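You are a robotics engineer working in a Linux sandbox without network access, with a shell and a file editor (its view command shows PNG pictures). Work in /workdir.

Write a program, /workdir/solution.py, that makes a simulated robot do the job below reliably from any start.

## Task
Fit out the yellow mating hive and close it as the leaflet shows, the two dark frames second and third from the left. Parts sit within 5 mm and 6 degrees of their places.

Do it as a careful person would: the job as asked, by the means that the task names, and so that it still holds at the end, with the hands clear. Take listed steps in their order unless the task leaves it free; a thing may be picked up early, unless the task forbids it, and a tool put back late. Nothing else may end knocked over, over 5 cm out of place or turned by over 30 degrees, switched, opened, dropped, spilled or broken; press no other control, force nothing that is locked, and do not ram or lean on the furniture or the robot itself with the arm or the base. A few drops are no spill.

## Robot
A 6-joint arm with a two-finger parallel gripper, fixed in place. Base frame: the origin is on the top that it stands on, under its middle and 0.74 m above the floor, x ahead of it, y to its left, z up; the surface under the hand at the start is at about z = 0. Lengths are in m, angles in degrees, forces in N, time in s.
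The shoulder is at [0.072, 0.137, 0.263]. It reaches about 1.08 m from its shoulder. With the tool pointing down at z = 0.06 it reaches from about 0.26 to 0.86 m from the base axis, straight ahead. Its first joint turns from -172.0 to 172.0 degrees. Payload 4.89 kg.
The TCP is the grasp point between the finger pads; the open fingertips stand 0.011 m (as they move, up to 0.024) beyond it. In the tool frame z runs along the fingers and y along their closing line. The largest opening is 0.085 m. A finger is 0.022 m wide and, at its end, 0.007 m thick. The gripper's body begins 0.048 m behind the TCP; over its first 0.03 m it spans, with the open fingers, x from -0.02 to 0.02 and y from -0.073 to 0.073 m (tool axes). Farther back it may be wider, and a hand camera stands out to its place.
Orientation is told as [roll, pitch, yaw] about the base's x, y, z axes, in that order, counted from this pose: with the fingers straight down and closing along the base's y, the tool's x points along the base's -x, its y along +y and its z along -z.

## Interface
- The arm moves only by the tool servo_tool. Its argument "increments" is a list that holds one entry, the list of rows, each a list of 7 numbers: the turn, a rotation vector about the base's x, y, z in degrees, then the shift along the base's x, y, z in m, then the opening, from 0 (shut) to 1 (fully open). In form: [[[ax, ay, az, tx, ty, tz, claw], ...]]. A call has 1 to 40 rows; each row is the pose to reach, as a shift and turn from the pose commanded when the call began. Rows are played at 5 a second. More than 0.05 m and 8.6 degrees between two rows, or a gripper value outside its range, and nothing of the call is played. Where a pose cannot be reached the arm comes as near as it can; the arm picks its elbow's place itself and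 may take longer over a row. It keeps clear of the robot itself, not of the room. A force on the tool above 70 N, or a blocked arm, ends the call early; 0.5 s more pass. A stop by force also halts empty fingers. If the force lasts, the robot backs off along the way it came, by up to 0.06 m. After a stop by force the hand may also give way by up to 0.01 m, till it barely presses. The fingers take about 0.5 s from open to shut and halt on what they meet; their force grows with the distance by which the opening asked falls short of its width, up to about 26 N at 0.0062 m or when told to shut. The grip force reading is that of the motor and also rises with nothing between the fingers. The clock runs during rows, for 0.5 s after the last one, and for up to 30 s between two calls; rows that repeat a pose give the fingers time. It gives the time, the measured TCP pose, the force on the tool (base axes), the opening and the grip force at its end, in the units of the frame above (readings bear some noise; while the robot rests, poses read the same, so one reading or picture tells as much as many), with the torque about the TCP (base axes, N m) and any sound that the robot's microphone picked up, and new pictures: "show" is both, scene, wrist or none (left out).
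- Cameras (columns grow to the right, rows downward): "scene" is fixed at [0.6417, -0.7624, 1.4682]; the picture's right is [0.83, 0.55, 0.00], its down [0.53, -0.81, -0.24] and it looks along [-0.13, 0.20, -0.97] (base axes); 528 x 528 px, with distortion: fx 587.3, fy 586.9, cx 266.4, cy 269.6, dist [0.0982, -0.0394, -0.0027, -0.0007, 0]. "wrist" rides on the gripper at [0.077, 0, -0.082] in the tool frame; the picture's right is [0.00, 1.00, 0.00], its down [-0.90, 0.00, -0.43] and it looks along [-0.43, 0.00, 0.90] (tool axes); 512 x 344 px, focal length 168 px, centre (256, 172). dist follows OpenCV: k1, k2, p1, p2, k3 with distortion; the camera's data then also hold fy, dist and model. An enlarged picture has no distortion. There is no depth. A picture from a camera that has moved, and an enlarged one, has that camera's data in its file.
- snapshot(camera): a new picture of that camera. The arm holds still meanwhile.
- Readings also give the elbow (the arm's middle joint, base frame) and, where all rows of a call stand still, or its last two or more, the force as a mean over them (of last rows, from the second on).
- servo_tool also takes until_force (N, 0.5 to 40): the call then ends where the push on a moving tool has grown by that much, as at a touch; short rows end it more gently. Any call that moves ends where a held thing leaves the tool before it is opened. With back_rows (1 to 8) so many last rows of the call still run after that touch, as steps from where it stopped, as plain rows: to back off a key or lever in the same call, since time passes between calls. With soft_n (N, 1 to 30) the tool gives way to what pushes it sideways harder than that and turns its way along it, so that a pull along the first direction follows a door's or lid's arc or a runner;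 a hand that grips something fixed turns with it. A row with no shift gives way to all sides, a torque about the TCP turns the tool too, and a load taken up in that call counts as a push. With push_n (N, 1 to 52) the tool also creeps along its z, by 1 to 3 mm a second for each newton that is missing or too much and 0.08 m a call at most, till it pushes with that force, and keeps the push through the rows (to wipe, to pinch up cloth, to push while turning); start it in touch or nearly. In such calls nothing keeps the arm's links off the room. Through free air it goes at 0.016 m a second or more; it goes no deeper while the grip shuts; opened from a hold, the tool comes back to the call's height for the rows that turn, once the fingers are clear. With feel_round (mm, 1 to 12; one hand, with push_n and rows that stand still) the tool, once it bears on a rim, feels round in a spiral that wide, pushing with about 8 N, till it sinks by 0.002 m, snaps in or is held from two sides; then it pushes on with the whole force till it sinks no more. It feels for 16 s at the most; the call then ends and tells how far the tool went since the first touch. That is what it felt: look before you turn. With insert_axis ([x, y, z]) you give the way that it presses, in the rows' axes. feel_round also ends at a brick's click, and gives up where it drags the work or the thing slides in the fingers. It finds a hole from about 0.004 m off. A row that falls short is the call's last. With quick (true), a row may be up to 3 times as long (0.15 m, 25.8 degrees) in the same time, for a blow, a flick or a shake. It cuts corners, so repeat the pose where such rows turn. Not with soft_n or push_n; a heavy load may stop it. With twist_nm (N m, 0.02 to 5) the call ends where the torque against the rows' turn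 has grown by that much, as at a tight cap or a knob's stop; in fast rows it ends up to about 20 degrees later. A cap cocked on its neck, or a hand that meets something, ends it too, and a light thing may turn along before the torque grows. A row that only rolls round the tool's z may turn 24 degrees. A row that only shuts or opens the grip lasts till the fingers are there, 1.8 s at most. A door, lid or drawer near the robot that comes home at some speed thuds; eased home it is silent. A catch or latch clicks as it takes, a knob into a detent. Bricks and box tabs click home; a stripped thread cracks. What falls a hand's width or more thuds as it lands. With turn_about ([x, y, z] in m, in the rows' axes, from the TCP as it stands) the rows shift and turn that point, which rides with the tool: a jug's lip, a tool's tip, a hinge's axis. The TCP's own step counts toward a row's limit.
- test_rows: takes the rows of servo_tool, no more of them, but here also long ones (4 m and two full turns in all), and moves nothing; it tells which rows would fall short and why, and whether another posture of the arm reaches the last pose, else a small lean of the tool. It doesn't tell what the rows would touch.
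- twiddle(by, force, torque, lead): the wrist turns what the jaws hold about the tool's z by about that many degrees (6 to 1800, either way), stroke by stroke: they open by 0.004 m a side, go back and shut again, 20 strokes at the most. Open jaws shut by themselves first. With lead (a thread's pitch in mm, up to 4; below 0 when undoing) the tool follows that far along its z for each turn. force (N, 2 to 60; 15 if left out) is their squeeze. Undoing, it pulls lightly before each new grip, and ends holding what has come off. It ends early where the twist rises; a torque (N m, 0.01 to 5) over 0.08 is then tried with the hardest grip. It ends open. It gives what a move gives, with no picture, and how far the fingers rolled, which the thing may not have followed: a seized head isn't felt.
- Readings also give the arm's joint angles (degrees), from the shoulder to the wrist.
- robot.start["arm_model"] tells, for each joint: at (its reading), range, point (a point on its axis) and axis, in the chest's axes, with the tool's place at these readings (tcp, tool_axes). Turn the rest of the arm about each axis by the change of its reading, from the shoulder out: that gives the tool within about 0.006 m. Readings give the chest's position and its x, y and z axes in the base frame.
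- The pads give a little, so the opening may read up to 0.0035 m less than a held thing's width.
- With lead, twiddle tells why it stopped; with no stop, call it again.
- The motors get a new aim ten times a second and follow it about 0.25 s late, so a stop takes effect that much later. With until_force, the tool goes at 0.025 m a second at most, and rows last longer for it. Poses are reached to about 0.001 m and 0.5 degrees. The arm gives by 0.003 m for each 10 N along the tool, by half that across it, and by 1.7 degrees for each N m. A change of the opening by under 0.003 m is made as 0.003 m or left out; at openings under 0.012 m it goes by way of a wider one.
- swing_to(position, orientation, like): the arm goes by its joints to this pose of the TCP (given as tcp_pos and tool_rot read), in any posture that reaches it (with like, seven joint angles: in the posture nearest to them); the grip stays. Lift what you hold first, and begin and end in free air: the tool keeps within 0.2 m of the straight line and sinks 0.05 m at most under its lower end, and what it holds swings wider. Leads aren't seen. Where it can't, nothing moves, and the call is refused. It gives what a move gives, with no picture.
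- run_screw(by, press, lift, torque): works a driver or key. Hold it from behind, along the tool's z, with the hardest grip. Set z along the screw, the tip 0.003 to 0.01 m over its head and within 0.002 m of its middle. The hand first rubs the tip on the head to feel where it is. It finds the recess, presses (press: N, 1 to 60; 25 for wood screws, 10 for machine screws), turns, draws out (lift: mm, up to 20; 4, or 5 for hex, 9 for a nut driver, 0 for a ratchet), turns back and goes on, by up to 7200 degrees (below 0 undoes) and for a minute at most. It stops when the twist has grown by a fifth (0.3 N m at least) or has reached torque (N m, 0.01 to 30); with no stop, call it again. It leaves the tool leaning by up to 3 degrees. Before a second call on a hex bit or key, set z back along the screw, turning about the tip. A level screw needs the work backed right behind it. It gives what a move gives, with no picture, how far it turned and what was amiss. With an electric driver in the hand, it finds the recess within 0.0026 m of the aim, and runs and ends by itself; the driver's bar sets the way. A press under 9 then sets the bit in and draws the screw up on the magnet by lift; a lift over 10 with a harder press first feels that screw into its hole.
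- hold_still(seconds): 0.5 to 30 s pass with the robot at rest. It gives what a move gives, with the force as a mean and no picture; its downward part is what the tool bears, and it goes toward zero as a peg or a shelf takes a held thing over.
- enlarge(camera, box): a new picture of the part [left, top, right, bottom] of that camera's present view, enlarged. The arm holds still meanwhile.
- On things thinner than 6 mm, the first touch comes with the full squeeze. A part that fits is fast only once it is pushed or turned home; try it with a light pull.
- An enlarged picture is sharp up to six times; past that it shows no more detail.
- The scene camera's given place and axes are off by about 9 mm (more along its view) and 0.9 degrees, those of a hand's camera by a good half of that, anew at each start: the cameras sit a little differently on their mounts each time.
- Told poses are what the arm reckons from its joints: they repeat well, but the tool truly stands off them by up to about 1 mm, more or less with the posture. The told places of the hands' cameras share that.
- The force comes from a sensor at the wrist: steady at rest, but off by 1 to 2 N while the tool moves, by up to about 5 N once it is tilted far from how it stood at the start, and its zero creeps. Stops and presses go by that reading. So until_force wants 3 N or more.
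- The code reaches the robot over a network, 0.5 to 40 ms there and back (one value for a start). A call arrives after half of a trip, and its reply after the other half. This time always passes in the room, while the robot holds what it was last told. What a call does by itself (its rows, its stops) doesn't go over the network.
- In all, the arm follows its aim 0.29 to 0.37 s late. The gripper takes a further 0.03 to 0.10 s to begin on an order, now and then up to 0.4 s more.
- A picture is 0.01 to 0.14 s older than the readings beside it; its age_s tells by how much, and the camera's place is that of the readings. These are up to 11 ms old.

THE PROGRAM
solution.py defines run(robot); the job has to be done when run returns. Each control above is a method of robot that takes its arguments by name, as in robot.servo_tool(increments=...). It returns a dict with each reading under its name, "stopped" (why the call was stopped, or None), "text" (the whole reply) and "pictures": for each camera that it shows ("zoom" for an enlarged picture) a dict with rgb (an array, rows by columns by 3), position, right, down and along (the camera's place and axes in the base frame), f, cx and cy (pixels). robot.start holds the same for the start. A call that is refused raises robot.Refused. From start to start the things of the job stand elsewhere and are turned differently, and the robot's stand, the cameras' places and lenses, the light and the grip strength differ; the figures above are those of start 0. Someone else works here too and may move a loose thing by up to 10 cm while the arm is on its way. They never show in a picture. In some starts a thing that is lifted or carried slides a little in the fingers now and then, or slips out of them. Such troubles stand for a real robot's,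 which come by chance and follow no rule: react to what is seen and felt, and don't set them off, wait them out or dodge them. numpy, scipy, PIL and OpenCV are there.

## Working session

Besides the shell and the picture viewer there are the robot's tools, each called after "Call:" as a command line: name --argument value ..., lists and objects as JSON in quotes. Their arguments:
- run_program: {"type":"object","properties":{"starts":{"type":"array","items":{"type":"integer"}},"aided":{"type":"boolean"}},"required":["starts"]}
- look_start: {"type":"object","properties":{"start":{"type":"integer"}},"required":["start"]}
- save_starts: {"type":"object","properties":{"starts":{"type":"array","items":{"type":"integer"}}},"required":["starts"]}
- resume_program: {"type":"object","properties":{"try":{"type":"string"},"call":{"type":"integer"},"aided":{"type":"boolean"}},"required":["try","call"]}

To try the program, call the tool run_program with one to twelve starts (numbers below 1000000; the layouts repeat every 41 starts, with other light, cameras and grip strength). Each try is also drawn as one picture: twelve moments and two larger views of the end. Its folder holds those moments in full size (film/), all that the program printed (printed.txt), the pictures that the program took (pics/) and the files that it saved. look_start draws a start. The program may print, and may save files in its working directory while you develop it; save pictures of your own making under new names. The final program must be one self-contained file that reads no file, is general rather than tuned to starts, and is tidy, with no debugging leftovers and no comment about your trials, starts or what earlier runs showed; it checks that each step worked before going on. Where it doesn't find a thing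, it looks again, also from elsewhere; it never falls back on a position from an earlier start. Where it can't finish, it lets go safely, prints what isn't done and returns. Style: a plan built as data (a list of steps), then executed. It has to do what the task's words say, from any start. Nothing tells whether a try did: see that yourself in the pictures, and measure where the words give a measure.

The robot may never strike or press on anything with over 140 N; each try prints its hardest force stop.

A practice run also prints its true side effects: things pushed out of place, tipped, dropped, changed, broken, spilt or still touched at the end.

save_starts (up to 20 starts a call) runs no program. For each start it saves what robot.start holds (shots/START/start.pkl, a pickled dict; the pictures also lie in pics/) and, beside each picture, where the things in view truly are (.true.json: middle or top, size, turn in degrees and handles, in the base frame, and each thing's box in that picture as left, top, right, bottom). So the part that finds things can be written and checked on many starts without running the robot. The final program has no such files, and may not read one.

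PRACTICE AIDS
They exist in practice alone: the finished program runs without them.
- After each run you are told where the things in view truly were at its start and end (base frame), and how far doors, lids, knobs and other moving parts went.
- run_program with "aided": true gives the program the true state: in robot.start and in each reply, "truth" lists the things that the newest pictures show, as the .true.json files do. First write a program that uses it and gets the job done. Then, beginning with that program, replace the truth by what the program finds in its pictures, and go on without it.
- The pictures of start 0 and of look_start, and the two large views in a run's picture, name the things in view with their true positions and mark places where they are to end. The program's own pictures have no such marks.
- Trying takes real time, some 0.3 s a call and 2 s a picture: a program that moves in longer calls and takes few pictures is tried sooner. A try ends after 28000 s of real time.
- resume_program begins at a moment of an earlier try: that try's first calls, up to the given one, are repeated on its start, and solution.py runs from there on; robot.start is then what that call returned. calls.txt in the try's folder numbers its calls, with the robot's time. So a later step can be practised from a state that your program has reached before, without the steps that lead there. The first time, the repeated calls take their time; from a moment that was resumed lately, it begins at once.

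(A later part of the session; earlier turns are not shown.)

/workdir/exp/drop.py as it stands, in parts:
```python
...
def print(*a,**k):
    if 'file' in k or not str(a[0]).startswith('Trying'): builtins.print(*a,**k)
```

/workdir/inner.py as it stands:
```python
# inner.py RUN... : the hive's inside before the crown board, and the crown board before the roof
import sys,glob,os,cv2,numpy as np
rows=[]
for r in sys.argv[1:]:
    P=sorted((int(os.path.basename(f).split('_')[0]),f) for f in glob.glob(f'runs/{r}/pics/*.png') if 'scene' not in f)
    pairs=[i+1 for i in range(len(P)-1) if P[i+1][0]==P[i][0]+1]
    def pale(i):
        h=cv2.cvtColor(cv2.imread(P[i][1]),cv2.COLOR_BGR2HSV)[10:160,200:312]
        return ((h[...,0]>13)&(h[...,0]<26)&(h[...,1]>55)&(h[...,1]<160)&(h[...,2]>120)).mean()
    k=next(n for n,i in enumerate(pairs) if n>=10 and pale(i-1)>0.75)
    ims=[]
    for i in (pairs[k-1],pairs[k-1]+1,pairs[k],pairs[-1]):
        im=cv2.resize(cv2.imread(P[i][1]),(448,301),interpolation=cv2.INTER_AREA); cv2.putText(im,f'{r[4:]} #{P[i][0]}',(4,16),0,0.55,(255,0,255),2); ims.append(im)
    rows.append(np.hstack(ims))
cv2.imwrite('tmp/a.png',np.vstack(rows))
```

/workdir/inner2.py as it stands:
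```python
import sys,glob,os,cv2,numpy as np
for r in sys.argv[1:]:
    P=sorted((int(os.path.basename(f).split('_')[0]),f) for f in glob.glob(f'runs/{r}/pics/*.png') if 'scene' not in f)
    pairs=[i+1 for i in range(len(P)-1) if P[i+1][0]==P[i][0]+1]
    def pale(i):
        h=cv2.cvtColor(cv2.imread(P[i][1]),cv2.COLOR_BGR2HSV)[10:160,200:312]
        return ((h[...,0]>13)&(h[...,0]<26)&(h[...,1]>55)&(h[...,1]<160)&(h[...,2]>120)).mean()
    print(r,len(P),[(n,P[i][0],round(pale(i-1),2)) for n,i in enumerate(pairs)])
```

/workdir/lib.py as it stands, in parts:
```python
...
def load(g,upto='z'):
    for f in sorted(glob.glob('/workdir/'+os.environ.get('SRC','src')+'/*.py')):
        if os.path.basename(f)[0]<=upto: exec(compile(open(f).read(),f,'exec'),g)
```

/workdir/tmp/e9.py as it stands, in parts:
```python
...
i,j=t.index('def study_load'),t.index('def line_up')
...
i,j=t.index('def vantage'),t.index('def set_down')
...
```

```bash
cd /workdir && ls shots; python - <<'EOF'
import pickle,glob
for f in sorted(glob.glob('shots/*/start.pkl'),key=lambda s:int(s.split('/')[1])):
    s=pickle.load(open(f,'rb'))
    print(f.split('/')[1], s['tcp_pos'], s['tool_rot'], s['joint angles'], s.get('chest position'))
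EOF
```

```text
0
1
10
100
101
102
103
104
105
106
107
108
11
12
123
124
125
126
127
128
13
14
15
16
17
18
19
2
20
21
22
23
24
25
26
3
36
4
41
42
43
44
45
46
47
48
49
5
50
51
52
53
54
55
56
57
58
59
6
60
61
62
63
64
65
66
67
7
8
82
83
84
85
86
87
88
89
9
90
91
92
93
94
95
96
97
98
99
0 [0.6193, 0.0844, 0.3527] [0.0, 0.0, 0.0] [-5.1, 9.1, 0.0, 93.8, 102.9, 90.0, -5.1] [0.0001, 0.0, 0.2631]
1 [0.4881, 0.3758, 0.3799] [0.0, -0.1, 0.1] [27.7, 38.1, 0.0, 48.3, 266.5, -90.1, -152.4] [-0.0001, -0.0001, 0.2629]
2 [0.3448, 0.3094, 0.3426] [0.0, 0.0, 0.0] [28.8, -11.1, 0.0, 115.1, 104.1, 90.0, 28.8] [-0.0001, 0.0001, 0.263]
3 [0.445, 0.3177, 0.2962] [0.0, 0.0, 0.1] [23.9, 2.5, 0.0, 109.9, 112.4, 90.0, 23.9] [-0.0001, 0.0, 0.2631]
4 [0.6204, 0.1665, 0.3535] [0.0, 0.0, 0.0] [3.3, 11.7, 0.0, 90.6, 102.4, 90.0, 3.3] [-0.0001, 0.0001, 0.263]
5 [0.3744, 0.3147, 0.3144] [-0.1, 0.0, 0.0] [27.6, -6.2, 0.0, 115.4, 109.3, 90.1, 27.6] [0.0, 0.0001, 0.2629]
6 [0.427, 0.1949, 0.3501] [0.0, 0.0, 0.0] [9.2, -12.1, 0.0, 114.9, 102.8, 90.0, 9.2] [0.0, 0.0, 0.263]
7 [0.4956, 0.2108, 0.3484] [0.0, 0.0, 0.0] [9.8, -2.0, 0.0, 106.4, 104.4, 90.0, 9.7] [0.0002, 0.0001, 0.2629]
8 [0.6201, 0.0955, 0.353] [0.0, 0.0, 0.0] [-4.0, 9.5, 0.0, 93.4, 102.9, 90.0, -4.0] [0.0001, -0.0, 0.2628]
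9 [0.3592, 0.2623, 0.3061] [0.0, 0.1, 0.1] [21.5, -12.9, 0.0, 122.2, 109.2, 90.0, 21.5] [0.0001, -0.0, 0.2631]
10 [0.6181, 0.1979, 0.3529] [0.0, 0.0, 0.0] [6.4, 12.7, 0.0, 89.5, 102.2, 90.0, 6.4] [0.0001, -0.0001, 0.2629]
11 [0.5178, 0.3863, 0.3373] [0.0, 0.0, 0.0] [27.2, 14.1, 0.0, 90.1, 104.2, 90.0, 27.2] [0.0, -0.0, 0.2629]
12 [0.4514, 0.3306, 0.3366] [0.0, 0.0, 0.1] [25.0, 2.4, 0.0, 103.7, 106.2, 90.0, 24.9] [-0.0001, -0.0001, 0.2629]
13 [0.5195, -0.2793, 0.3798] [0.0, 0.0, 0.0] [-45.7, 4.6, 0.0, 94.9, 99.5, 90.0, -45.7] [-0.0, 0.0001, 0.263]
14 [0.6178, 0.1999, 0.3529] [0.0, 0.0, 0.0] [6.7, 12.8, 0.0, 89.4, 102.1, 90.0, 6.7] [-0.0, -0.0, 0.263]
15 [0.4933, -0.2241, 0.2901] [0.0, 0.0, 0.0] [-43.3, 1.2, 0.0, 112.2, 113.5, 90.0, -43.3] [0.0001, -0.0, 0.263]
16 [0.4144, 0.2246, 0.277] [0.0, 0.0, 0.0] [13.7, -7.8, 0.0, 122.7, 114.9, 90.0, 13.7] [0.0, 0.0, 0.2629]
17 [0.4223, 0.3701, 0.3314] [0.0, 0.0, 0.0] [30.7, 3.4, 0.0, 103.4, 106.8, 90.0, 30.7] [0.0001, 0.0001, 0.2629]
18 [0.453, 0.3953, 0.3134] [0.0, 0.0, 0.0] [31.2, 9.5, 0.0, 99.4, 108.8, 90.0, 31.2] [-0.0, -0.0, 0.263]
19 [0.4775, 0.2915, 0.2876] [-0.1, 0.0, 0.0] [19.7, 4.3, 0.0, 109.3, 113.7, 90.1, 19.7] [0.0, -0.0, 0.263]
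20 [0.2966, 0.3153, 0.3527] [-0.1, 0.0, 0.0] [33.3, -15.5, 0.0, 116.9, 101.4, 90.0, 33.3] [-0.0001, 0.0, 0.263]
21 [0.4287, 0.2406, 0.3806] [0.0, 0.0, 0.0] [15.4, -9.2, 0.0, 108.0, 98.8, 90.0, 15.4] [0.0, -0.0, 0.2631]
22 [0.5474, 0.4215, 0.3531] [0.0, 0.0, 0.0] [28.8, 19.8, 0.0, 80.1, 100.0, 90.0, 28.9] [-0.0001, -0.0, 0.2629]
23 [0.5533, 0.2647, 0.3627] [0.0, 0.0, 0.0] [14.3, 8.1, 0.0, 93.5, 101.6, 90.0, 14.4] [0.0, 0.0001, 0.2629]
24 [0.5745, 0.0594, 0.3504] [0.0, 0.0, 0.0] [-8.5, 2.7, 0.0, 101.3, 104.0, 90.0, -8.5] [0.0001, 0.0001, 0.263]
25 [0.5519, 0.0987, 0.372] [0.0, -0.1, 0.1] [-4.2, -0.3, 0.0, 101.2, 101.0, 90.0, -4.3] [0.0, 0.0001, 0.2629]
26 [0.5896, 0.2274, 0.3196] [0.0, 0.0, 0.0] [9.8, 11.8, 0.0, 95.6, 107.4, 90.0, 9.8] [-0.0, -0.0001, 0.2631]
36 [0.4229, -0.2146, 0.3805] [0.1, 0.0, 0.1] [167.9, -93.4, 0.0, 82.3, -11.1, 90.1, 167.8] [-0.0001, 0.0001, 0.263]
41 [0.6196, 0.0849, 0.3531] [0.0, 0.0, 0.1] [-5.0, 9.2, 0.0, 93.7, 102.9, 90.0, -5.1] [-0.0001, -0.0001, 0.263]
42 [0.4007, 0.3936, 0.3532] [-0.1, 0.0, 0.2] [34.3, 3.0, 0.0, 100.6, 103.6, 90.1, 34.0] [-0.0, -0.0001, 0.2631]
43 [0.5125, 0.4762, 0.3538] [0.0, -0.1, 0.1] [34.7, 21.6, 0.0, 77.6, 99.2, 90.1, 34.6] [0.0001, 0.0001, 0.2629]
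44 [0.5303, 0.4499, 0.3531] [0.0, 0.0, 0.0] [31.9, 20.7, 0.0, 78.9, 99.6, 90.0, 31.8] [-0.0, -0.0, 0.2631]
45 [0.6206, 0.1668, 0.3533] [0.0, 0.0, 0.0] [3.3, 11.7, 0.0, 90.7, 102.4, 90.0, 3.3] [0.0001, 0.0001, 0.263]
46 [0.4191, -0.1812, 0.2835] [-0.1, 0.1, 0.1] [-46.2, -10.9, 0.0, 124.2, 113.3, 90.1, -46.2] [0.0001, -0.0, 0.2631]
47 [0.441, -0.1454, 0.2787] [0.0, 0.1, 0.1] [-40.1, -9.7, 0.0, 124.0, 114.3, 90.1, -40.1] [0.0001, 0.0001, 0.2632]
48 [0.4522, 0.4571, 0.2891] [0.0, 0.0, -0.1] [36.5, 16.5, 0.0, 94.3, 110.8, 90.0, 36.6] [0.0001, 0.0, 0.2631]
49 [0.6201, 0.0957, 0.3529] [0.0, 0.0, 0.0] [-3.9, 9.5, 0.0, 93.4, 102.9, 90.0, -4.0] [-0.0, -0.0, 0.2628]
50 [0.5751, 0.3642, 0.3534] [0.0, -0.1, 0.0] [23.0, 17.9, 0.0, 82.7, 100.7, 90.0, 22.9] [-0.0, -0.0, 0.2631]
51 [0.618, 0.1974, 0.353] [0.0, 0.0, 0.0] [6.4, 12.7, 0.0, 89.5, 102.2, 90.0, 6.4] [0.0002, 0.0001, 0.2631]
52 [0.5248, 0.2761, 0.278] [0.0, 0.0, 0.1] [16.4, 9.1, 0.0, 105.4, 114.5, 90.0, 16.3] [-0.0, 0.0001, 0.2629]
53 [0.4892, 0.4104, 0.2718] [0.0, 0.1, 0.0] [30.7, 16.3, 0.0, 97.2, 113.5, 90.0, 30.7] [0.0001, 0.0, 0.263]
54 [0.5303, 0.1854, 0.3682] [0.0, 0.0, 0.1] [6.1, 0.4, 0.0, 101.0, 101.4, 90.0, 6.1] [0.0001, 0.0001, 0.2631]
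55 [0.4565, 0.3852, 0.3594] [0.0, 0.0, 0.0] [30.1, 7.2, 0.0, 95.1, 102.2, 90.0, 30.1] [0.0001, 0.0001, 0.2628]
56 [0.5016, -0.1382, 0.2768] [0.0, 0.0, 0.0] [-34.2, -1.5, 0.0, 117.0, 115.5, 90.0, -34.2] [0.0001, -0.0001, 0.263]
57 [0.4346, 0.3362, 0.3144] [0.0, 0.0, 0.0] [26.5, 2.1, 0.0, 107.5, 109.6, 90.0, 26.5] [-0.0001, 0.0, 0.2631]
58 [0.5423, 0.4306, 0.3534] [0.1, -0.1, 0.0] [29.8, 20.1, 0.0, 79.8, 99.9, 90.0, 29.8] [-0.0001, -0.0001, 0.263]
59 [0.4246, 0.3283, 0.3742] [0.0, 0.0, 0.0] [26.1, -1.8, 0.0, 102.3, 100.5, 90.0, 26.1] [-0.0001, -0.0001, 0.263]
60 [0.6212, 0.1333, 0.3525] [0.0, 0.1, 0.0] [0.0, 10.7, 0.0, 92.0, 102.6, 90.0, -0.1] [-0.0001, 0.0001, 0.2631]
61 [0.2968, 0.3154, 0.3528] [0.0, 0.0, -0.1] [33.3, -15.5, 0.0, 116.9, 101.5, 90.0, 33.4] [-0.0002, -0.0001, 0.2629]
62 [0.3226, 0.3042, 0.3468] [0.0, 0.0, 0.0] [29.7, -14.1, 0.0, 116.8, 102.7, 90.0, 29.7] [-0.0001, -0.0002, 0.2628]
63 [0.5474, 0.4215, 0.3531] [0.0, -0.1, -0.1] [28.9, 19.8, 0.0, 80.1, 100.0, 90.1, 29.0] [0.0001, 0.0, 0.2631]
64 [0.4299, 0.3236, 0.3453] [0.0, 0.1, 0.1] [25.3, -0.8, 0.0, 105.7, 104.8, 90.0, 25.2] [0.0002, 0.0, 0.263]
65 [0.593, 0.1935, 0.3288] [0.0, 0.0, 0.0] [6.3, 10.1, 0.0, 96.2, 106.4, 90.0, 6.3] [0.0001, 0.0, 0.2631]
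66 [0.5389, 0.2434, 0.2824] [0.0, 0.0, 0.0] [12.5, 8.4, 0.0, 105.5, 113.9, 90.0, 12.5] [0.0002, 0.0001, 0.263]
67 [0.3897, 0.256, 0.2731] [0.0, 0.0, 0.0] [19.1, -7.9, 0.0, 123.4, 115.5, 90.0, 19.1] [0.0, 0.0001, 0.2629]
82 [0.6196, 0.0845, 0.3522] [0.0, 0.0, 0.1] [-5.1, 9.2, 0.0, 93.8, 103.0, 90.0, -5.2] [-0.0001, 0.0001, 0.2631]
83 [0.3999, 0.3928, 0.3533] [0.0, 0.0, 0.0] [34.2, 2.8, 0.0, 100.8, 103.6, 90.0, 34.1] [0.0001, -0.0, 0.263]
84 [0.5133, 0.4755, 0.3532] [0.0, 0.0, -0.1] [34.6, 21.6, 0.0, 77.7, 99.2, 90.1, 34.7] [-0.0, 0.0001, 0.263]
85 [0.5307, 0.4498, 0.3531] [0.0, 0.0, 0.0] [31.8, 20.8, 0.0, 78.8, 99.6, 90.0, 31.8] [-0.0, 0.0001, 0.263]
86 [0.3991, 0.2089, 0.285] [0.0, 0.0, -0.1] [12.0, -11.7, 0.0, 124.5, 112.8, 90.0, 12.0] [-0.0001, -0.0, 0.263]
87 [0.3005, 0.4087, 0.3629] [0.0, 0.0, 0.1] [43.1, -3.9, 0.0, 106.0, 102.1, 90.0, 43.0] [-0.0001, -0.0003, 0.2631]
88 [0.5184, -0.1898, 0.3561] [0.0, 0.0, 0.0] [-38.2, -0.5, 0.0, 103.7, 103.2, 90.0, -38.2] [0.0001, 0.0001, 0.2632]
89 [0.5132, 0.2887, 0.3655] [0.1, 0.0, 0.1] [18.0, 4.9, 0.0, 96.7, 101.7, 89.9, 17.9] [-0.0002, 0.0001, 0.263]
90 [0.6202, 0.0952, 0.3532] [0.0, 0.0, 0.0] [-4.0, 9.5, 0.0, 93.4, 102.9, 90.0, -4.0] [-0.0, -0.0001, 0.2631]
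91 [0.5744, 0.3646, 0.3534] [0.1, -0.1, 0.1] [23.0, 17.9, 0.0, 82.8, 100.8, 90.0, 22.9] [-0.0001, 0.0, 0.2629]
92 [0.618, 0.1979, 0.353] [0.0, 0.0, 0.1] [6.4, 12.7, 0.0, 89.5, 102.1, 90.0, 6.4] [-0.0001, -0.0001, 0.2631]
93 [0.314, 0.3113, 0.28] [0.0, 0.0, 0.0] [31.3, -10.8, 0.0, 124.6, 113.8, 90.0, 31.3] [0.0001, 0.0, 0.2629]
94 [0.3868, -0.2662, 0.3222] [0.0, 0.0, 0.1] [-57.7, -10.1, 0.0, 117.5, 107.4, 90.0, -57.8] [-0.0001, 0.0, 0.2628]
95 [0.6137, -0.1961, 0.3214] [0.0, 0.0, 0.1] [-32.7, 13.1, 0.0, 93.7, 106.9, 90.0, -32.8] [0.0003, -0.0001, 0.2629]
96 [0.6176, 0.2002, 0.3531] [0.0, 0.0, 0.0] [6.7, 12.8, 0.0, 89.4, 102.2, 90.0, 6.7] [-0.0001, 0.0002, 0.263]
97 [0.4524, 0.2519, 0.2729] [0.0, 0.0, 0.1] [16.0, -0.7, 0.0, 116.9, 116.2, 90.0, 15.9] [0.0001, -0.0, 0.2628]
98 [0.2691, 0.4723, 0.368] [0.0, 0.0, 0.0] [51.0, 2.0, 0.0, 99.5, 101.4, 90.0, 51.0] [0.0, -0.0001, 0.263]
99 [0.5421, 0.4305, 0.3538] [0.0, 0.0, 0.1] [29.8, 20.1, 0.0, 79.7, 99.8, 90.0, 29.7] [-0.0001, 0.0001, 0.2629]
100 [0.5534, 0.4098, 0.3531] [0.0, 0.0, 0.0] [27.7, 19.4, 0.0, 80.7, 100.1, 90.0, 27.7] [0.0001, 0.0, 0.263]
101 [0.6215, 0.1339, 0.3529] [0.0, 0.0, 0.0] [0.0, 10.7, 0.0, 91.9, 102.6, 90.0, 0.0] [0.0, -0.0001, 0.2632]
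102 [0.5349, 0.3511, 0.3805] [-0.1, 0.0, 0.0] [23.4, 11.9, 0.0, 86.4, 98.3, 90.1, 23.4] [0.0001, -0.0, 0.263]
103 [0.4076, 0.382, 0.3532] [0.0, 0.0, 0.0] [32.7, 2.4, 0.0, 101.2, 103.7, 90.0, 32.6] [-0.0001, 0.0001, 0.2631]
104 [0.5471, 0.4216, 0.3532] [0.0, 0.0, 0.0] [28.8, 19.8, 0.0, 80.2, 100.0, 90.0, 28.8] [-0.0, -0.0001, 0.263]
105 [0.6211, 0.1579, 0.3532] [-0.1, -0.1, 0.1] [2.5, 11.4, 0.0, 91.0, 102.5, 90.1, 2.4] [0.0001, 0.0002, 0.263]
106 [0.465, 0.0655, 0.3635] [0.0, 0.0, 0.0] [-9.9, -13.3, 0.0, 113.7, 100.4, 90.0, -9.9] [-0.0, 0.0001, 0.263]
107 [0.6168, 0.2104, 0.3537] [0.0, -0.1, -0.1] [7.7, 13.1, 0.0, 88.9, 102.0, 90.0, 7.7] [-0.0001, -0.0, 0.2629]
108 [0.518, 0.468, 0.3528] [0.0, 0.1, 0.0] [33.8, 21.3, 0.0, 78.0, 99.3, 90.0, 33.8] [0.0001, -0.0001, 0.263]
123 [0.6123, -0.208, 0.3681] [0.0, 0.0, 0.0] [-33.8, 12.1, 0.0, 88.0, 100.0, 90.0, -33.7] [-0.0001, 0.0001, 0.2629]
124 [0.3484, 0.3221, 0.2844] [0.0, 0.0, 0.0] [30.1, -6.4, 0.0, 120.4, 114.0, 90.0, 30.1] [-0.0001, 0.0001, 0.2631]
125 [0.5128, 0.4764, 0.3527] [0.0, 0.0, 0.0] [34.7, 21.6, 0.0, 77.7, 99.3, 90.0, 34.6] [0.0002, 0.0, 0.2629]
126 [0.53, 0.4499, 0.3536] [0.0, 0.0, 0.1] [31.9, 20.7, 0.0, 78.9, 99.5, 90.0, 31.8] [0.0, 0.0001, 0.263]
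127 [0.3895, 0.2276, 0.3634] [0.0, -0.1, 0.0] [15.1, -14.9, 0.0, 114.9, 100.2, 90.0, 15.1] [0.0001, -0.0001, 0.2632]
128 [0.6268, 0.0837, 0.3261] [0.0, 0.1, 0.0] [-5.2, 11.1, 0.0, 95.5, 106.5, 90.0, -5.2] [-0.0001, 0.0, 0.263]
```

```bash
cd /workdir && cat src/a_head.py src/d_shapes.py src/m_leaflet.py; python - <<'EOF'
import pickle
s=pickle.load(open('shots/36/start.pkl','rb'))
print(s['text'] if 'text' in s else '')
import pprint; pprint.pprint(s['arm_model'],width=160)
EOF
```

```text
"""Fit out the mating hive and close it, in the order of the leaflet.

Every part is found with the wrist camera, by matching a solid model to the colours and edges
in the pictures. Grasps are chosen with a model of the arm and hand, and parts are set down by
feel. PLAN, at the end of the file, lists the steps. Lengths are in m and angles in degrees,
but the solid models are written in mm.
"""
import contextlib
import copy
import itertools
from collections import namedtuple
from functools import cached_property, lru_cache

import cv2
import numpy as np
from scipy.linalg import block_diag
from scipy.ndimage import distance_transform_edt, maximum_filter, minimum_filter
from scipy.spatial import ConvexHull, Delaunay, KDTree
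from scipy.spatial.transform import Rotation, Slerp

MM = 0.001
UP = np.array([0.0, 0.0, 1.0])


class Trouble(Exception):
    """A step did not go as it should."""


# ---------------------------------------------------------------- what the things look like

NOTCHES = [-97.1 + 31.06 * i for i in range(5)]
EXCLUDER_NOTCH, FEEDER_X, ENTRANCE_X = 56.1, 90.0, -35.0
FLOOR_Z, RIM_Z, SPACER_Z, LEDGE_Z = 12.0, 98.0, 104.3, 110.6
BIG_HOLE_X, SMALL_HOLE_X = 90.0, -50.6


def hive_solids():
    """The hive body: x runs to the right for someone who faces the entrance, y away from them."""
    solids = [box("pale", (-125, 125), (-62.4, 62.4), (0, FLOOR_Z)),
              box("pale", (ENTRANCE_X - 50, ENTRANCE_X + 50), (-100, -62.4), (0, FLOOR_Z))]
    stops = [-113] + [x + side for x in NOTCHES for side in (-8.8, 8.8)]
    stops += [EXCLUDER_NOTCH - 6.8, EXCLUDER_NOTCH + 6.8, 113]
    for sign in (-1, 1):
        wall = sign * 52.1, sign * 62.4
        solids.append(box("yellow", (-115, 115), wall, (FLOOR_Z, RIM_Z)))
        solids.append(box("yellow", (sign * 115, sign * 125), (-62.4, 62.4), (FLOOR_Z, LEDGE_Z)))
        lip = [(121.1, LEDGE_Z), (125, LEDGE_Z), (125, 117.8), (123.9, 117.8), (121.1, 114)]
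        solids.append(prism("yellow", "y", (-62.4, 62.4), [(sign * x, z) for x, z in lip]))
        post = [(58.5, RIM_Z), (62.4, RIM_Z), (62.4, 117.8), (61.5, 117.8), (58.5, 114)]
        solids += [prism("yellow", "x", xs, [(sign * y, z) for y, z in post]) for xs in both(110, 121.1)]
        for a, b in zip(stops[::2], stops[1::2]):
            solids.append(prism("pale", "y", wall, [(a, RIM_Z), (b, RIM_Z), (b, 101), (b - 3, SPACER_Z),
                                                    (a + 3, SPACER_Z), (a, 101)]))
        guide = [(25.8, FLOOR_Z), (32.1, FLOOR_Z), (32.1, 48.3), (28.3, 48.3), (25.8, 45.5)]
        solids.append(prism("pale", "y", (-73.5, -62.4), [(ENTRANCE_X + sign * x, z) for x, z in guide]))
        solids.append(prism("pale", "x", (ENTRANCE_X + sign * 19, ENTRANCE_X + sign * 25.8),
                            [(-73.5, FLOOR_Z), (-69.4, FLOOR_Z), (-69.4, 45.5), (-72, 48.3), (-73.5, 48.3)]))
    colour, disc = drum("cloth", [(40, -62.9), (40, -62.4)], 60.2, 53, sides=16)
    return solids + [(colour, disc[:, [0, 2, 1]])]


def sheet_solids():
    """The leaflet's sheet, in strips; it leans back by 30 degrees."""
    face = np.linspace((-96.8, 2.8), (53.3, 265.4), 4)
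    return [prism("white", "x", (-210, 210), [a, b, b + (2.9, -1.6), a + (2.9, -1.6)]) for a, b in zip(face, face[1:])]


RACK_NOTCHES, RAIL_Z = [-112.5 + 45 * i for i in range(6)], 92


def rack_solids():
    solids = [box("dark", (-149, 149), (-249, 71), (0, 8))]
    for ys in both(51.5, 62):
        solids.append(box("dark", (-134, 134), ys, (79, RAIL_Z)))
        solids += [box("dark", (x - 13.5, x + 13.5), ys, (RAIL_Z, 99)) for x in range(-90, 91, 45)]
        solids += [box("dark", xs, ys, (8, 99)) for xs in both(120, 134)]
    return solids


HIVE = Shape(hive_solids())
SHEET = Shape(sheet_solids())
LEAFLET = Shape(sheet_solids() + [box("white", (-210, 210), (-95, 96), (0, 4))]
                + [prism("white", "x", xs, [(-93, 4), (96, 4), (26, 213)]) for xs in both(124, 127)])
RACK = Shape(rack_solids())
TRAY = Shape([box("dark", (-149, 149), (-159.6, 159.6), (0, 8)), drum("dark", [(26, 8), (26, 53.5)], 35.5, 119, 16),
              drum("black", [(13, 53.5), (13, 53.6)], 35.5, 119, 16)]
             + [box("dark", (16, 75), (25 + a, 25 + b), (8, 25)) for a, b in both(3, 8.8)])
BASIN = Shape([box("white", (-140, 140), (-105, 105), (0, 5)), drum("cloth", [(150, 5), (130, 50)], sides=8)]
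              + [box("white", (-145, 145), ys, (5, 98)) for ys in both(105, 111)]
              + [box("white", xs, (-105, 105), (5, 98)) for xs in both(140, 146)])
STAND = Shape([box("black", (-140, 153), (-217, 137), (65, 100)), drum("black", [(260, 0), (260, 70)], sides=12),
               drum("black", [(180, 100), (150, 330)], 60, 0, 12)])
POST = Shape([drum("black", [(52, 100), (52, 1100)], -88, -170, 12)])
FIXTURES = [(POST, np.eye(4)), (STAND, np.eye(4))]
UPPER_LIMB = Shape([drum("white", [(120, -490), (120, 65)], 0, 138, 8),
                    box("black", (-60, 60), (0, 205), (-485, -365))])
SLIDE = Shape([box("red", (-25, 25), (-4.8, 0), (9.4, 50)), box("red", (-7.5, 7.5), (-27.7, -4.8), (34.3, 50))]
              + [prism("red", "y", (-4.8, 0), [(k * 6, 9.4), (k * 25, 9.4), (k * 25, 1.5), (k * 23.5, 0), (k * 6, 0)])
                 for k in (-1, 1)])
FEEDER = Shape([box("green", (-20.5, 20.5), (-50, 50), (0, 3)), box("green", (-17.5, 17.5), (-5, 5), (3, 96))]
               + [box("green", xs, (-50, 50), (3, 60)) for xs in both(17.5, 20.5)]
               + [box("green", (-17.5, 17.5), ys, (3, 60)) for ys in both(47, 50)])
CANDY = Shape([box("white", (-14.2, 14.2), (-16.7, 16.7), (0, 89.7))])
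EXCLUDER = Shape([box("blue", (-6, 6), (-60, 60), (82, 94)), box("blue", (-1.5, 1.5), (-50, 50), (0, 82))])
PALE_FRAME = Shape([box("pale", (-8, 8), (-60, 60), (76, 88)), box("pale", (-6, 6), (-49, 49), (0, 6)),
                    box("wax", (-3, 3), (-43, 43), (6, 76))]
                   + [box("pale", (-6, 6), ys, (6, 76)) for ys in both(43, 49)])
DARK_FRAME = Shape([box("brown", (-8, 8), (-60, 60), (76, 88)), box("comb", (-6, 6), (-49, 49), (0, 76))])
CROWN = Shape([box("pale", (-120, 120), (-57.5, 57.5), (0, 8)), box("brown", (-20, 40), (-8, 8), (8, 22)),
               drum("dark", [(24, -0.05), (24, 8.05)], BIG_HOLE_X, sides=16),
               drum("dark", [(14, -0.05), (14, 8.05)], SMALL_HOLE_X, sides=16)])
CORK = Shape([drum("cork", [(32, 6), (32, 19.5), (29.5, 21)]), drum("cork", [(21, 0), (22, 6)])])
CAGE = Shape([drum("orange", [(22, 44), (22, 56.5), (19, 58)]), drum("orange", [(12, 0), (12, 44)], sides=16)])
ROOF = Shape([box("pine", (-134, 134), (-71.5, 71.5), (42, 47)), box("pale", (-93, 93), (-9, 9), (47, 62))]
             + [box("pine", xs, (-71.5, 71.5), (0, 42)) for xs in both(129, 134)]
             + [box("pine", (-129, 129), ys, (0, 42)) for ys in both(66.5, 71.5)])

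FULL_OPENING = 0.085


def fingertip(opening):
    """How far the fingertips stand beyond the TCP: they swing forward as they shut."""
    return np.sqrt(0.0571 ** 2 - (opening / 2 - 0.005) ** 2) - 0.0323


@lru_cache(maxsize=None)
def hand_shape(opening_mm):
    half, tip = opening_mm / 2, fingertip(opening_mm * MM) / MM
    solids = [box("black", (-30, 30), (-38, 38), (-100, -64)), drum("black", [(80, -150), (80, -100)], sides=12),
              box("black", (40, 100), (-45, 45), (-120, -80))]
    for sign in (-1, 1):
        for width, outline in (
                (11, [(half, tip), (half + 7, tip), (half + 8, tip - 37.5), (half, tip - 37.5)]),
                (11, [(half + 7, tip - 6), (half + 12.8, tip - 6), (half + 12.8, tip - 22), (half + 7, tip - 22)]),
                (11, [(half + 7, tip - 22), (half + 12.8, tip - 22), (half + 30, tip - 48), (half + 1, tip - 50)]),
                (19.5, [(half + 2, tip - 41), (half + 14, tip - 41), (20, -82), (6, -76)]),
                (14, [(half + 29, tip - 48), (half + 16, tip - 52), (30, -92),
                      (66 + half / 6, -92), (66 + half / 6, -70)])):
            solids.append(prism("black", "x", (-width, width), [(sign * y, z) for y, z in outline]))
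    return Shape(solids)


def hand(opening):
    return hand_shape(round(opening / MM))


PAD_FACE = [(-11, -26.9), (11, -26.9), (11, 8.6), (9, 10.6), (-9, 10.6), (-11, 8.6)]
OPEN_PADS = Shape([prism("black", "y", ys, PAD_FACE) for ys in both(42.65, 43.9)]
                  + [prism("blue", "y", ys, PAD_FACE) for ys in both(43.9, 50.1)])


# ---------------------------------------------------------------- the leaflet, which stands in the shoulder's sweep

def arm_space(bench):
    """Capsules that the shoulder and the upper arm fill, as the arm turns and reaches for the parts."""
    parts = [thing.middle - HUB for thing in bench.loose() + [bench.hive]]
    leftmost = max(heading(part) - np.degrees(np.arcsin(SIDE_STEP / np.hypot(*part[:2]))) for part in parts)
    return ([limbs([base, 0, 90, 90, 90, 0])[0] for base in range(-60, 31, 5)]
            + [limbs([leftmost + 2, lift, 30, 90, 90, 0])[1] for lift in (50, 70)])


def arm_room(space, pose):
    """The clearance of a leaflet in this pose from that space."""
    corner = apply(pose, SHEET.wire[(SHEET.wire[:, 0] < 0) & (SHEET.wire[:, 2] > 0.18)])
    return min(capsule_gap(corner, *capsule) for capsule in space)


def roomier_stance(bench, space):
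    """The nearest pose out of the arm's way that the leaflet can be carried to; failing that, the roomiest."""
    leaflet, room = bench.leaflet, Room(bench.bodies(bench.leaflet))
    least = min(0.005, room.gap_to(LEAFLET, leaflet.pose, table=False) - 0.001)

    def pose_at(x, y, yaw, share=1.0):
        return leaflet.pose @ shift(share * x, share * y) @ turn("z", share * yaw)

    def cost(option):
        return np.hypot(*option[:2]) + abs(option[2]) / 1000 - 15 * min(arm_room(space, pose_at(*option)), 0.012)

    options = itertools.product(np.arange(-0.01, 0.13, 0.005), np.arange(-0.03, 0.101, 0.01), range(-24, 9, 4))
    for option in sorted(options, key=cost):
        if all(room.gap_to(LEAFLET, shift(z=lift) @ pose_at(*option, share), table=False) > least - slack
               for share, lift, slack in ((1, 0, 0), (0.25, 0.01, 0.003), (0.5, 0.01, 0.003), (0.75, 0.01, 0.003))):
            return pose_at(*option)
    return leaflet.pose


def carry_leaflet(bench, target):
    """Lift the leaflet a little by its top edge and stand it at the target."""
    arm, leaflet = bench.arm, bench.leaflet
    room = Room(bench.bodies(leaflet))
    usable = [grip for grip in leaflet.kind.grips
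              if within_reach(bench, Room(bench.bodies()), backed_off(leaflet.pose @ grip.pose)[::4])
              and within_reach(bench, room, [target @ grip.pose, leaflet.pose @ grip.pose])]
    if not usable:
        raise Trouble("the leaflet is out of reach")
    tools = [leaflet.pose @ grip.pose for grip in usable]
    grip = usable[np.argmin([slant_cost(tool) + abs(joints_for(tool)[5]) / 300 for tool in tools])]
    arm.opening = 0.04
    go_to(bench, backed_off(leaflet.pose @ grip.pose)[-1])
    arm.move(leaflet.pose @ grip.pose, 0.022, until_force=TOUCH)
    arm.set_fingers(0)
    if holds(bench, grip.width):
        grip = grip._replace(pose=inverse(leaflet.pose) @ arm.pose)
        arm.move(shift(z=0.01) @ arm.pose, 0.02)
        arm.move(shift(z=0.01) @ target @ grip.pose, 0.02, until_force=TOUCH + 1)
        arm.move(shift(z=(target @ grip.pose - arm.pose)[2, 3]) @ arm.pose, 0.01)
        leaflet.pose = arm.pose @ inverse(grip.pose)
    arm.set_fingers(0.04)
    back_away(bench)
    locate(bench, leaflet)


def ease_past(bench, *bases):
    """Turn the arm's base slowly to these angles, if the shoulder cannot keep clear of the leaflet on the way."""
    if not Room(bench.bodies()).lets_turn(bench.arm.joints[0], bases[0]):
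        print("The shoulder has to ease past the leaflet.")
        bench.travel(upright(bench.arm.joints))
        for base in bases:
            bench.arm.swing(np.linspace(bench.arm.joints, [base, *bench.arm.joints[1:]], 60), 0.04)
        locate(bench, bench.leaflet)


def make_room(bench):
    """Stand the leaflet back as little as lets the arm pass."""
    leaflet = bench.leaflet
    if leaflet.pose is None:
        return
    bench.leaflet_home, space = leaflet.pose, arm_space(bench)
    ease_past(bench, 45)
    locate(bench, leaflet)
    for _ in range(3):
        present = arm_room(space, leaflet.pose)
        target = leaflet.pose if present > 0.005 else roomier_stance(bench, space)
        if arm_room(space, target) < present + 0.003:
            break
        carry_leaflet(bench, target)
    ease_past(bench, -60, 45)


def restore_leaflet(bench):
    for _ in range(3):
        if bench.leaflet_home is None:
            return
        distance, angle = bench.leaflet.error(bench.leaflet_home)
        if distance < 0.025 and angle < 18:
            return
        locate(bench, bench.leaflet)
        carry_leaflet(bench, bench.leaflet_home)


def stand_clear(bench):
    bench.arm.opening = FULL_OPENING
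    bench.travel(upright(bench.arm.joints))
time: 0.0
tcp_pos: [0.4229, -0.2146, 0.3805]
tool_rot: [0.1, 0.0, 0.1]
ft_force: [0.0, 0.0, 0.0]
torque: [0.0, 0.0, 0.0]
grip_width: 0.0851
grasp_force: 0.1
joint angles: [167.9, -93.4, 0.0, 82.3, -11.1, 90.1, 167.8]
elbow: [0.4731, -0.0959, 0.2381]
chest position: [-0.0001, 0.0001, 0.263]
chest axes: [[1.0, 0.0004, 0.0], [-0.0004, 1.0, 0.0], [0.0, 0.0, 1.0]]
{'at': [167.88, -93.4, 0.0, 82.3, -11.11, 90.07, 167.82],
 'axis': [[0.0, 0.0, 1.0], [-0.21, -0.9777, 0.0], [0.0, 0.0, 0.0], [-0.21, -0.9777, 0.0], [0.21, 0.9777, 0.0], [0.9777, -0.21, 0.0001], [0.0003, 0.0012, -1.0]],
 'point': [[0.06, 0.0, 0.0],
           [0.031, -0.1349, 0.0],
           [0.031, -0.1349, 0.0],
           [0.4733, -0.0959, -0.0252],
           [0.5471, -0.1118, 0.3595],
           [0.5205, -0.236, 0.3595],
           [0.4227, -0.2148, 0.2595]],
 'range': [[-170.0, 170.0], [-95.0, 112.0], [0.0, 0.0], [2.0, 164.0], [-66.0, 273.0], [-170.0, 170.0], [-175.0, 175.0]],
 'slides': [False, False, False, False, False, False, False],
 'tcp': [0.4228, -0.2147, 0.1174],
 'tool_axes': [[-1.0, -0.001, -0.0003], [-0.001, 1.0, 0.0012], [0.0003, 0.0012, -1.0]]}
```

View /workdir/shots/36/pics/000_scene.png

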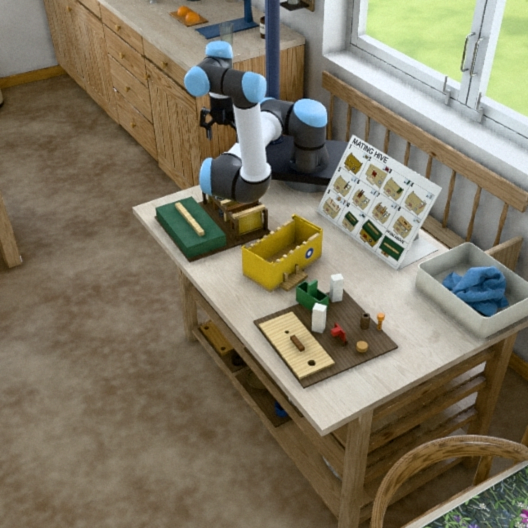

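```bash
cd /workdir && ls runs/045_start36/film; cat src/b_geom.py
```

```text
00_0s.png
01_0s.png
02_0s.png
03_6s.png
04_6s.png
05_6s.png
06_6s.png
07_6s.png
08_6s.png
09_7s.png
10_7s.png
11_7s.png
# ---------------------------------------------------------------- poses and solids

def shift(x=0.0, y=0.0, z=0.0):
    pose = np.eye(4)
    pose[:3, 3] = x, y, z
    return pose


def turn(axis, degrees):
    i, j = {"x": (1, 2), "y": (2, 0), "z": (0, 1)}[axis]
    c, s = np.cos(np.radians(degrees)), np.sin(np.radians(degrees))
    pose = np.eye(4)
    pose[i, i], pose[i, j], pose[j, i], pose[j, j] = c, -s, s, c
    return pose


def twist(step):
    """The pose made of a shift (the first three numbers) and a rotation vector in radians."""
    pose = shift(*step[:3])
    pose[:3, :3] = Rotation.from_rotvec(step[3:]).as_matrix()
    return pose


def inverse(pose):
    result = np.eye(4)
    result[:3, :3] = pose[:3, :3].T
    result[:3, 3] = -pose[:3, :3].T @ pose[:3, 3]
    return result


def apply(pose, points):
    return np.asarray(points, float) @ pose[:3, :3].T + pose[:3, 3]


def unit(vectors):
    return vectors / np.maximum(np.linalg.norm(vectors, axis=-1, keepdims=True), 1e-12)


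def heading(vector):
    return np.degrees(np.arctan2(vector[1], vector[0]))


def angle_between(a, b):
    return np.degrees(np.arccos(np.clip(unit(np.asarray(a, float)) @ unit(np.asarray(b, float)), -1, 1)))


def rotation_between(a, b):
    """The rotation vector, in degrees about the base's axes, that turns pose a into pose b."""
    return Rotation.from_matrix(b[:3, :3] @ a[:3, :3].T).as_rotvec(degrees=True)


def box(colour, xs, ys, zs):
    return colour, np.array(list(itertools.product(xs, ys, zs)), float)


def prism(colour, axis, span, outline):
    """A convex outline in the two other axes, drawn out along the given one."""
    return colour, np.array([np.insert(np.array(corner, float), "xyz".index(axis), end)
                             for end in span for corner in outline])


def drum(colour, rings, x=0.0, y=0.0, sides=24):
    """A round solid through (diameter, height) rings."""
    angles = np.arange(sides) * 2 * np.pi / sides
    return colour, np.array([(x + d / 2 * np.cos(a), y + d / 2 * np.sin(a), z) for d, z in rings for a in angles])


def both(low, high):
    """A span and its mirror image."""
    return (low, high), (-high, -low)


class Shape:
    """A union of coloured convex solids."""

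    def __init__(self, solids):
        planes, colours, edges, self.first = [], [], [], []
        self.parts, self.solids = solids, [corners * MM for _, corners in solids]
        for (colour, _), corners in zip(solids, self.solids):
            faces = ConvexHull(corners).equations
            faces = faces[np.unique(np.round(faces * [1e3, 1e3, 1e3, 1e5]) + 0.0, axis=0, return_index=True)[1]]
            touches = (np.abs(corners @ faces[:, :3].T + faces[:, 3]) < 1e-6).astype(int)
            edges += [(corners[i], corners[j]) for i, j in np.argwhere(np.triu(touches @ touches.T >= 2, 1))]
            self.first.append(len(colours))
            planes.append(faces)
            colours += [list(COLOURS).index(colour)] * len(faces)
        self.planes, self.colours, self.edges = np.vstack(planes), np.array(colours), np.array(edges)
        self.owners = np.searchsorted(self.first, np.arange(len(colours)), side="right") - 1
        self.corners = np.vstack(self.solids)
        self.low, self.high = self.corners.min(0), self.corners.max(0)
        self.middle = (self.low + self.high) / 2
        self.radius = np.linalg.norm(self.corners - self.middle, axis=1).max()
        self.wire = np.unique(self.along_edges(0.005, ends=True)[0].round(5), axis=0)
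        self.cores = np.array([corners.mean(0) for corners in self.solids])

    def along_edges(self, spacing, ends=False):
        """Points along all edges, with the edges' directions."""
        start, run = self.edges[:, 0], self.edges[:, 1] - self.edges[:, 0]
        counts = np.maximum(1, np.round(np.linalg.norm(run, axis=1) / spacing)).astype(int)
        edge = np.repeat(np.arange(len(run)), counts + ends)
        rank = np.arange(len(edge)) - np.searchsorted(edge, edge)
        share = (rank + (0 if ends else 0.5)) / counts[edge]
        return start[edge] + run[edge] * share[:, None], unit(run[edge])

    def cast(self, origins, rays):
        """How far each ray goes till it meets the shape, and the face that it meets."""
        slope = rays @ self.planes[:, :3].T
        slope[np.abs(slope) < 1e-9] = 1e-9
        reach = -(origins @ self.planes[:, :3].T + self.planes[:, 3]) / slope
        entries = np.where(slope < 0, reach, -np.inf)
        enter = np.maximum.reduceat(entries, self.first, axis=1)
        leave = np.minimum.reduceat(np.where(slope > 0, reach, np.inf), self.first, axis=1)
        enter[(enter > leave) | (enter <= 0)] = np.inf
        return enter.min(1), np.where(self.owners == enter.argmin(1)[:, None], entries, -np.inf).argmax(1)

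    def outline(self, origin, spacing):
        """The edges that show from `origin`: points, the way across, and the colour on each side (-1 beyond)."""
        points, directions = self.along_edges(spacing)
        ranges = np.linalg.norm(points - origin, axis=1)
        across = unit(np.cross(points - origin, directions))
        shows, adjoins, faces = True, False, []
        for side in (-8e-5, 8e-5):
            reach, face = self.cast(origin, unit(points + side * across - origin))
            in_plane = np.abs((points * self.planes[face, :3]).sum(1) + self.planes[face, 3]) < 2e-5
            here = in_plane & (np.abs(reach - ranges) < 0.002)
            shows, adjoins = shows & (here | (reach > ranges)), adjoins | here
            faces.append(np.where(np.isfinite(reach), face, -1))
        faces = np.column_stack(faces)
        colours = np.where(faces < 0, -1, self.colours[faces])
        smooth = (colours[:, 0] == colours[:, 1]) & (self.planes[faces, :3].prod(1).sum(1) > 0.88)
        keep = shows & adjoins & ~smooth
        return points[keep], across[keep], colours[keep]

    def distance(self, points):
        """A lower bound on each point's distance from the shape, negative inside it."""
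        heights = points @ self.planes[:, :3].T + self.planes[:, 3]
        return np.maximum.reduceat(heights, self.first, axis=1).min(1)


def lowest(shape, pose):
    return apply(pose, shape.corners)[:, 2].min()


def joined(bodies):
    """One shape made of several (shape, pose) bodies."""
    return Shape([(colour, apply(pose, corners * MM) / MM)
                  for shape, pose in bodies for colour, corners in shape.parts])


def gap(shape_a, pose_a, shape_b, pose_b, enough=0.02):
    """The clearance between two shapes, counted up to `enough`."""
    least = enough
    relative = inverse(pose_b) @ pose_a
    corners = apply(relative, shape_a.corners)
    if (corners.min(0) > shape_b.high + enough).any() or (corners.max(0) < shape_b.low - enough).any():
        return least
    for points, shape in ((apply(relative, shape_a.wire), shape_b), (apply(inverse(relative), shape_b.wire), shape_a)):
        near = ((points > shape.low - enough) & (points < shape.high + enough)).all(1)
        if near.any():
            least = min(least, shape.distance(points[near]).min())
    return least


def overlap(shape_a, pose_a, shape_b, pose_b):
    """Whether two shapes run into each other by more than errors of sight account for."""
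    return (gap(shape_a, pose_a, shape_b, pose_b, MM) < -0.0045
            or shape_b.distance(apply(inverse(pose_b) @ pose_a, shape_a.cores)).min() < -0.003)
```

Call:
save_starts --starts '[77,118,159,200,241,282,323,364,405,446,487,528,569,610,651,692,733,774,815,856]'

```text
shots/77: start.pkl, pics/000_scene.true.json, pics/000_wrist.true.json
shots/118: start.pkl, pics/000_scene.true.json, pics/000_wrist.true.json
shots/159: start.pkl, pics/000_scene.true.json, pics/000_wrist.true.json
shots/200: start.pkl, pics/000_scene.true.json, pics/000_wrist.true.json
shots/241: start.pkl, pics/000_scene.true.json, pics/000_wrist.true.json
shots/282: start.pkl, pics/000_scene.true.json, pics/000_wrist.true.json
shots/323: start.pkl, pics/000_scene.true.json, pics/000_wrist.true.json
shots/364: start.pkl, pics/000_scene.true.json, pics/000_wrist.true.json
shots/405: start.pkl, pics/000_scene.true.json, pics/000_wrist.true.json
shots/446: start.pkl, pics/000_scene.true.json, pics/000_wrist.true.json
shots/487: start.pkl, pics/000_scene.true.json, pics/000_wrist.true.json
shots/528: start.pkl, pics/000_scene.true.json, pics/000_wrist.true.json
shots/569: start.pkl, pics/000_scene.true.json, pics/000_wrist.true.json
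shots/610: start.pkl, pics/000_scene.true.json, pics/000_wrist.true.json
shots/651: start.pkl, pics/000_scene.true.json, pics/000_wrist.true.json
shots/692: start.pkl, pics/000_scene.true.json, pics/000_wrist.true.json
shots/733: start.pkl, pics/000_scene.true.json, pics/000_wrist.true.json
shots/774: start.pkl, pics/000_scene.true.json, pics/000_wrist.true.json
shots/815: start.pkl, pics/000_scene.true.json, pics/000_wrist.true.json
shots/856: start.pkl, pics/000_scene.true.json, pics/000_wrist.true.json
```

```bash
cd /workdir && cat > postures.py <<'EOF'
import pickle,glob,sys
n=0
for f in sorted(glob.glob('shots/*/start.pkl'),key=lambda s:int(s.split('/')[1])):
    s=pickle.load(open(f,'rb')); k=int(f.split('/')[1]); j=s['joint angles']; n+=1
    odd = j[5]<0 or abs(j[0])>90
    if odd or (len(sys.argv)>1 and k%41==int(sys.argv[1])):
        print('ODD' if odd else '   ',k,k%41, s['tcp_pos'], s['tool_rot'], j)
print(n)
EOF
python postures.py 36; python inner.py 045_start33 045_start34 045_start35 045_start37 045_start38
```

```text
ODD 1 1 [0.4881, 0.3758, 0.3799] [0.0, -0.1, 0.1] [27.7, 38.1, 0.0, 48.3, 266.5, -90.1, -152.4]
ODD 36 36 [0.4229, -0.2146, 0.3805] [0.1, 0.0, 0.1] [167.9, -93.4, 0.0, 82.3, -11.1, 90.1, 167.8]
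    77 36 [0.5114, 0.4779, 0.3528] [0.0, 0.0, 0.1] [34.9, 21.6, 0.0, 77.6, 99.2, 90.0, 34.8]
    118 36 [0.499, 0.3766, 0.3367] [0.0, 0.0, 0.0] [27.2, 11.4, 0.0, 93.6, 104.9, 90.0, 27.3]
    159 36 [0.5849, 0.2756, 0.2795] [0.1, 0.0, 0.0] [14.6, 15.8, 0.0, 96.8, 112.6, 89.9, 14.6]
    200 36 [0.3087, 0.3074, 0.3362] [0.0, 0.0, 0.0] [31.2, -14.7, 0.0, 118.9, 104.2, 90.0, 31.2]
    241 36 [0.5115, 0.4779, 0.3533] [0.0, 0.0, 0.0] [34.9, 21.6, 0.0, 77.6, 99.2, 90.0, 34.8]
    282 36 [0.5906, 0.2637, 0.3255] [0.0, 0.0, 0.0] [13.4, 13.7, 0.0, 92.4, 106.0, 90.0, 13.4]
    323 36 [0.5117, 0.4779, 0.3531] [0.0, 0.0, 0.0] [34.9, 21.6, 0.0, 77.6, 99.2, 90.0, 34.9]
    364 36 [0.5116, 0.478, 0.3533] [0.0, 0.0, 0.0] [34.8, 21.6, 0.0, 77.6, 99.2, 90.0, 34.8]
    405 36 [0.5119, 0.4781, 0.3536] [0.0, -0.1, 0.0] [34.9, 21.6, 0.0, 77.5, 99.3, 90.0, 34.9]
    446 36 [0.5114, 0.4779, 0.3529] [0.0, 0.0, 0.0] [34.9, 21.6, 0.0, 77.6, 99.2, 90.0, 34.8]
    487 36 [0.5113, 0.4778, 0.3533] [0.0, 0.0, 0.0] [34.9, 21.6, 0.0, 77.6, 99.2, 90.0, 34.8]
    528 36 [0.56, 0.2688, 0.3323] [0.0, 0.0, 0.0] [14.6, 10.1, 0.0, 95.8, 105.8, 90.0, 14.6]
    569 36 [0.5278, 0.3269, 0.3707] [0.1, -0.1, 0.2] [21.3, 9.3, 0.0, 91.0, 100.4, 89.9, 21.2]
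    610 36 [0.3864, 0.3175, 0.3563] [0.1, 0.0, 0.1] [27.0, -6.4, 0.0, 109.2, 102.8, 89.9, 26.9]
    651 36 [0.5866, 0.2726, 0.2953] [0.0, 0.0, 0.0] [14.3, 15.0, 0.0, 95.4, 110.4, 90.0, 14.3]
    692 36 [0.5117, 0.4779, 0.3531] [0.0, 0.0, 0.0] [34.8, 21.7, 0.0, 77.6, 99.2, 90.0, 34.8]
    733 36 [0.5114, 0.4779, 0.3531] [0.0, 0.0, 0.0] [34.9, 21.7, 0.0, 77.6, 99.2, 90.0, 34.8]
    774 36 [0.5118, 0.4778, 0.3535] [0.0, 0.0, 0.0] [34.8, 21.6, 0.0, 77.6, 99.2, 90.0, 34.8]
    815 36 [0.5114, 0.478, 0.3528] [0.0, 0.1, 0.0] [34.9, 21.7, 0.0, 77.6, 99.2, 90.0, 34.9]
    856 36 [0.5116, 0.4779, 0.3527] [0.0, 0.0, 0.0] [34.9, 21.7, 0.0, 77.7, 99.3, 90.0, 34.9]
108Traceback (most recent call last):
  File "/workdir/inner.py", line 10, in <module>
    k=next(n for n,i in enumerate(pairs) if n>=10 and pale(i-1)>0.75)
StopIteration
```

```bash
cd /workdir && python inner2.py 045_start33 045_start34 045_start35 045_start37 045_start38 | sed 's/np.float64//g'
```

```text
045_start33 125 [(0, 87, (0.0)), (1, 108, (0.42)), (2, 130, (0.0)), (3, 150, (0.17)), (4, 170, (0.0)), (5, 198, (0.1)), (6, 218, (0.07)), (7, 238, (0.06)), (8, 257, (0.4)), (9, 277, (0.32)), (10, 296, (0.46)), (11, 315, (0.98)), (12, 334, (0.57)), (13, 352, (0.79)), (14, 357, (0.8)), (15, 362, (0.8)), (16, 380, (0.23))]
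045_start34 121 [(0, 89, (0.01)), (1, 110, (0.35)), (2, 130, (0.0)), (3, 152, (0.0)), (4, 173, (0.19)), (5, 200, (0.07)), (6, 219, (0.08)), (7, 240, (0.07)), (8, 260, (0.5)), (9, 279, (0.38)), (10, 299, (0.57)), (11, 320, (0.94)), (12, 340, (0.53)), (13, 359, (0.78)), (14, 378, (0.28))]
045_start35 126 [(0, 76, (0.0)), (1, 99, (0.31)), (2, 120, (0.0)), (3, 140, (0.01)), (4, 161, (0.0)), (5, 189, (0.11)), (6, 209, (0.07)), (7, 255, (0.07)), (8, 274, (0.39)), (9, 294, (0.33)), (10, 314, (0.49)), (11, 334, (0.9)), (12, 337, (0.91)), (13, 357, (0.51)), (14, 375, (0.79)), (15, 393, (0.21))]
045_start37 115 [(0, 88, (0.46)), (1, 108, (0.0)), (2, 129, (0.15)), (3, 150, (0.18)), (4, 178, (0.09)), (5, 198, (0.07)), (6, 218, (0.07)), (7, 237, (0.5)), (8, 257, (0.37)), (9, 277, (0.56)), (10, 299, (0.96)), (11, 318, (0.82)), (12, 336, (0.78)), (13, 355, (0.3))]
045_start38 125 [(0, 92, (0.0)), (1, 114, (0.23)), (2, 136, (0.0)), (3, 156, (0.14)), (4, 176, (0.0)), (5, 205, (0.07)), (6, 225, (0.09)), (7, 246, (0.05)), (8, 266, (0.22)), (9, 286, (0.36)), (10, 308, (0.4)), (11, 329, (0.59)), (12, 348, (0.47)), (13, 354, (0.45)), (14, 360, (0.45)), (15, 379, (0.71)), (16, 398, (0.18))]
```

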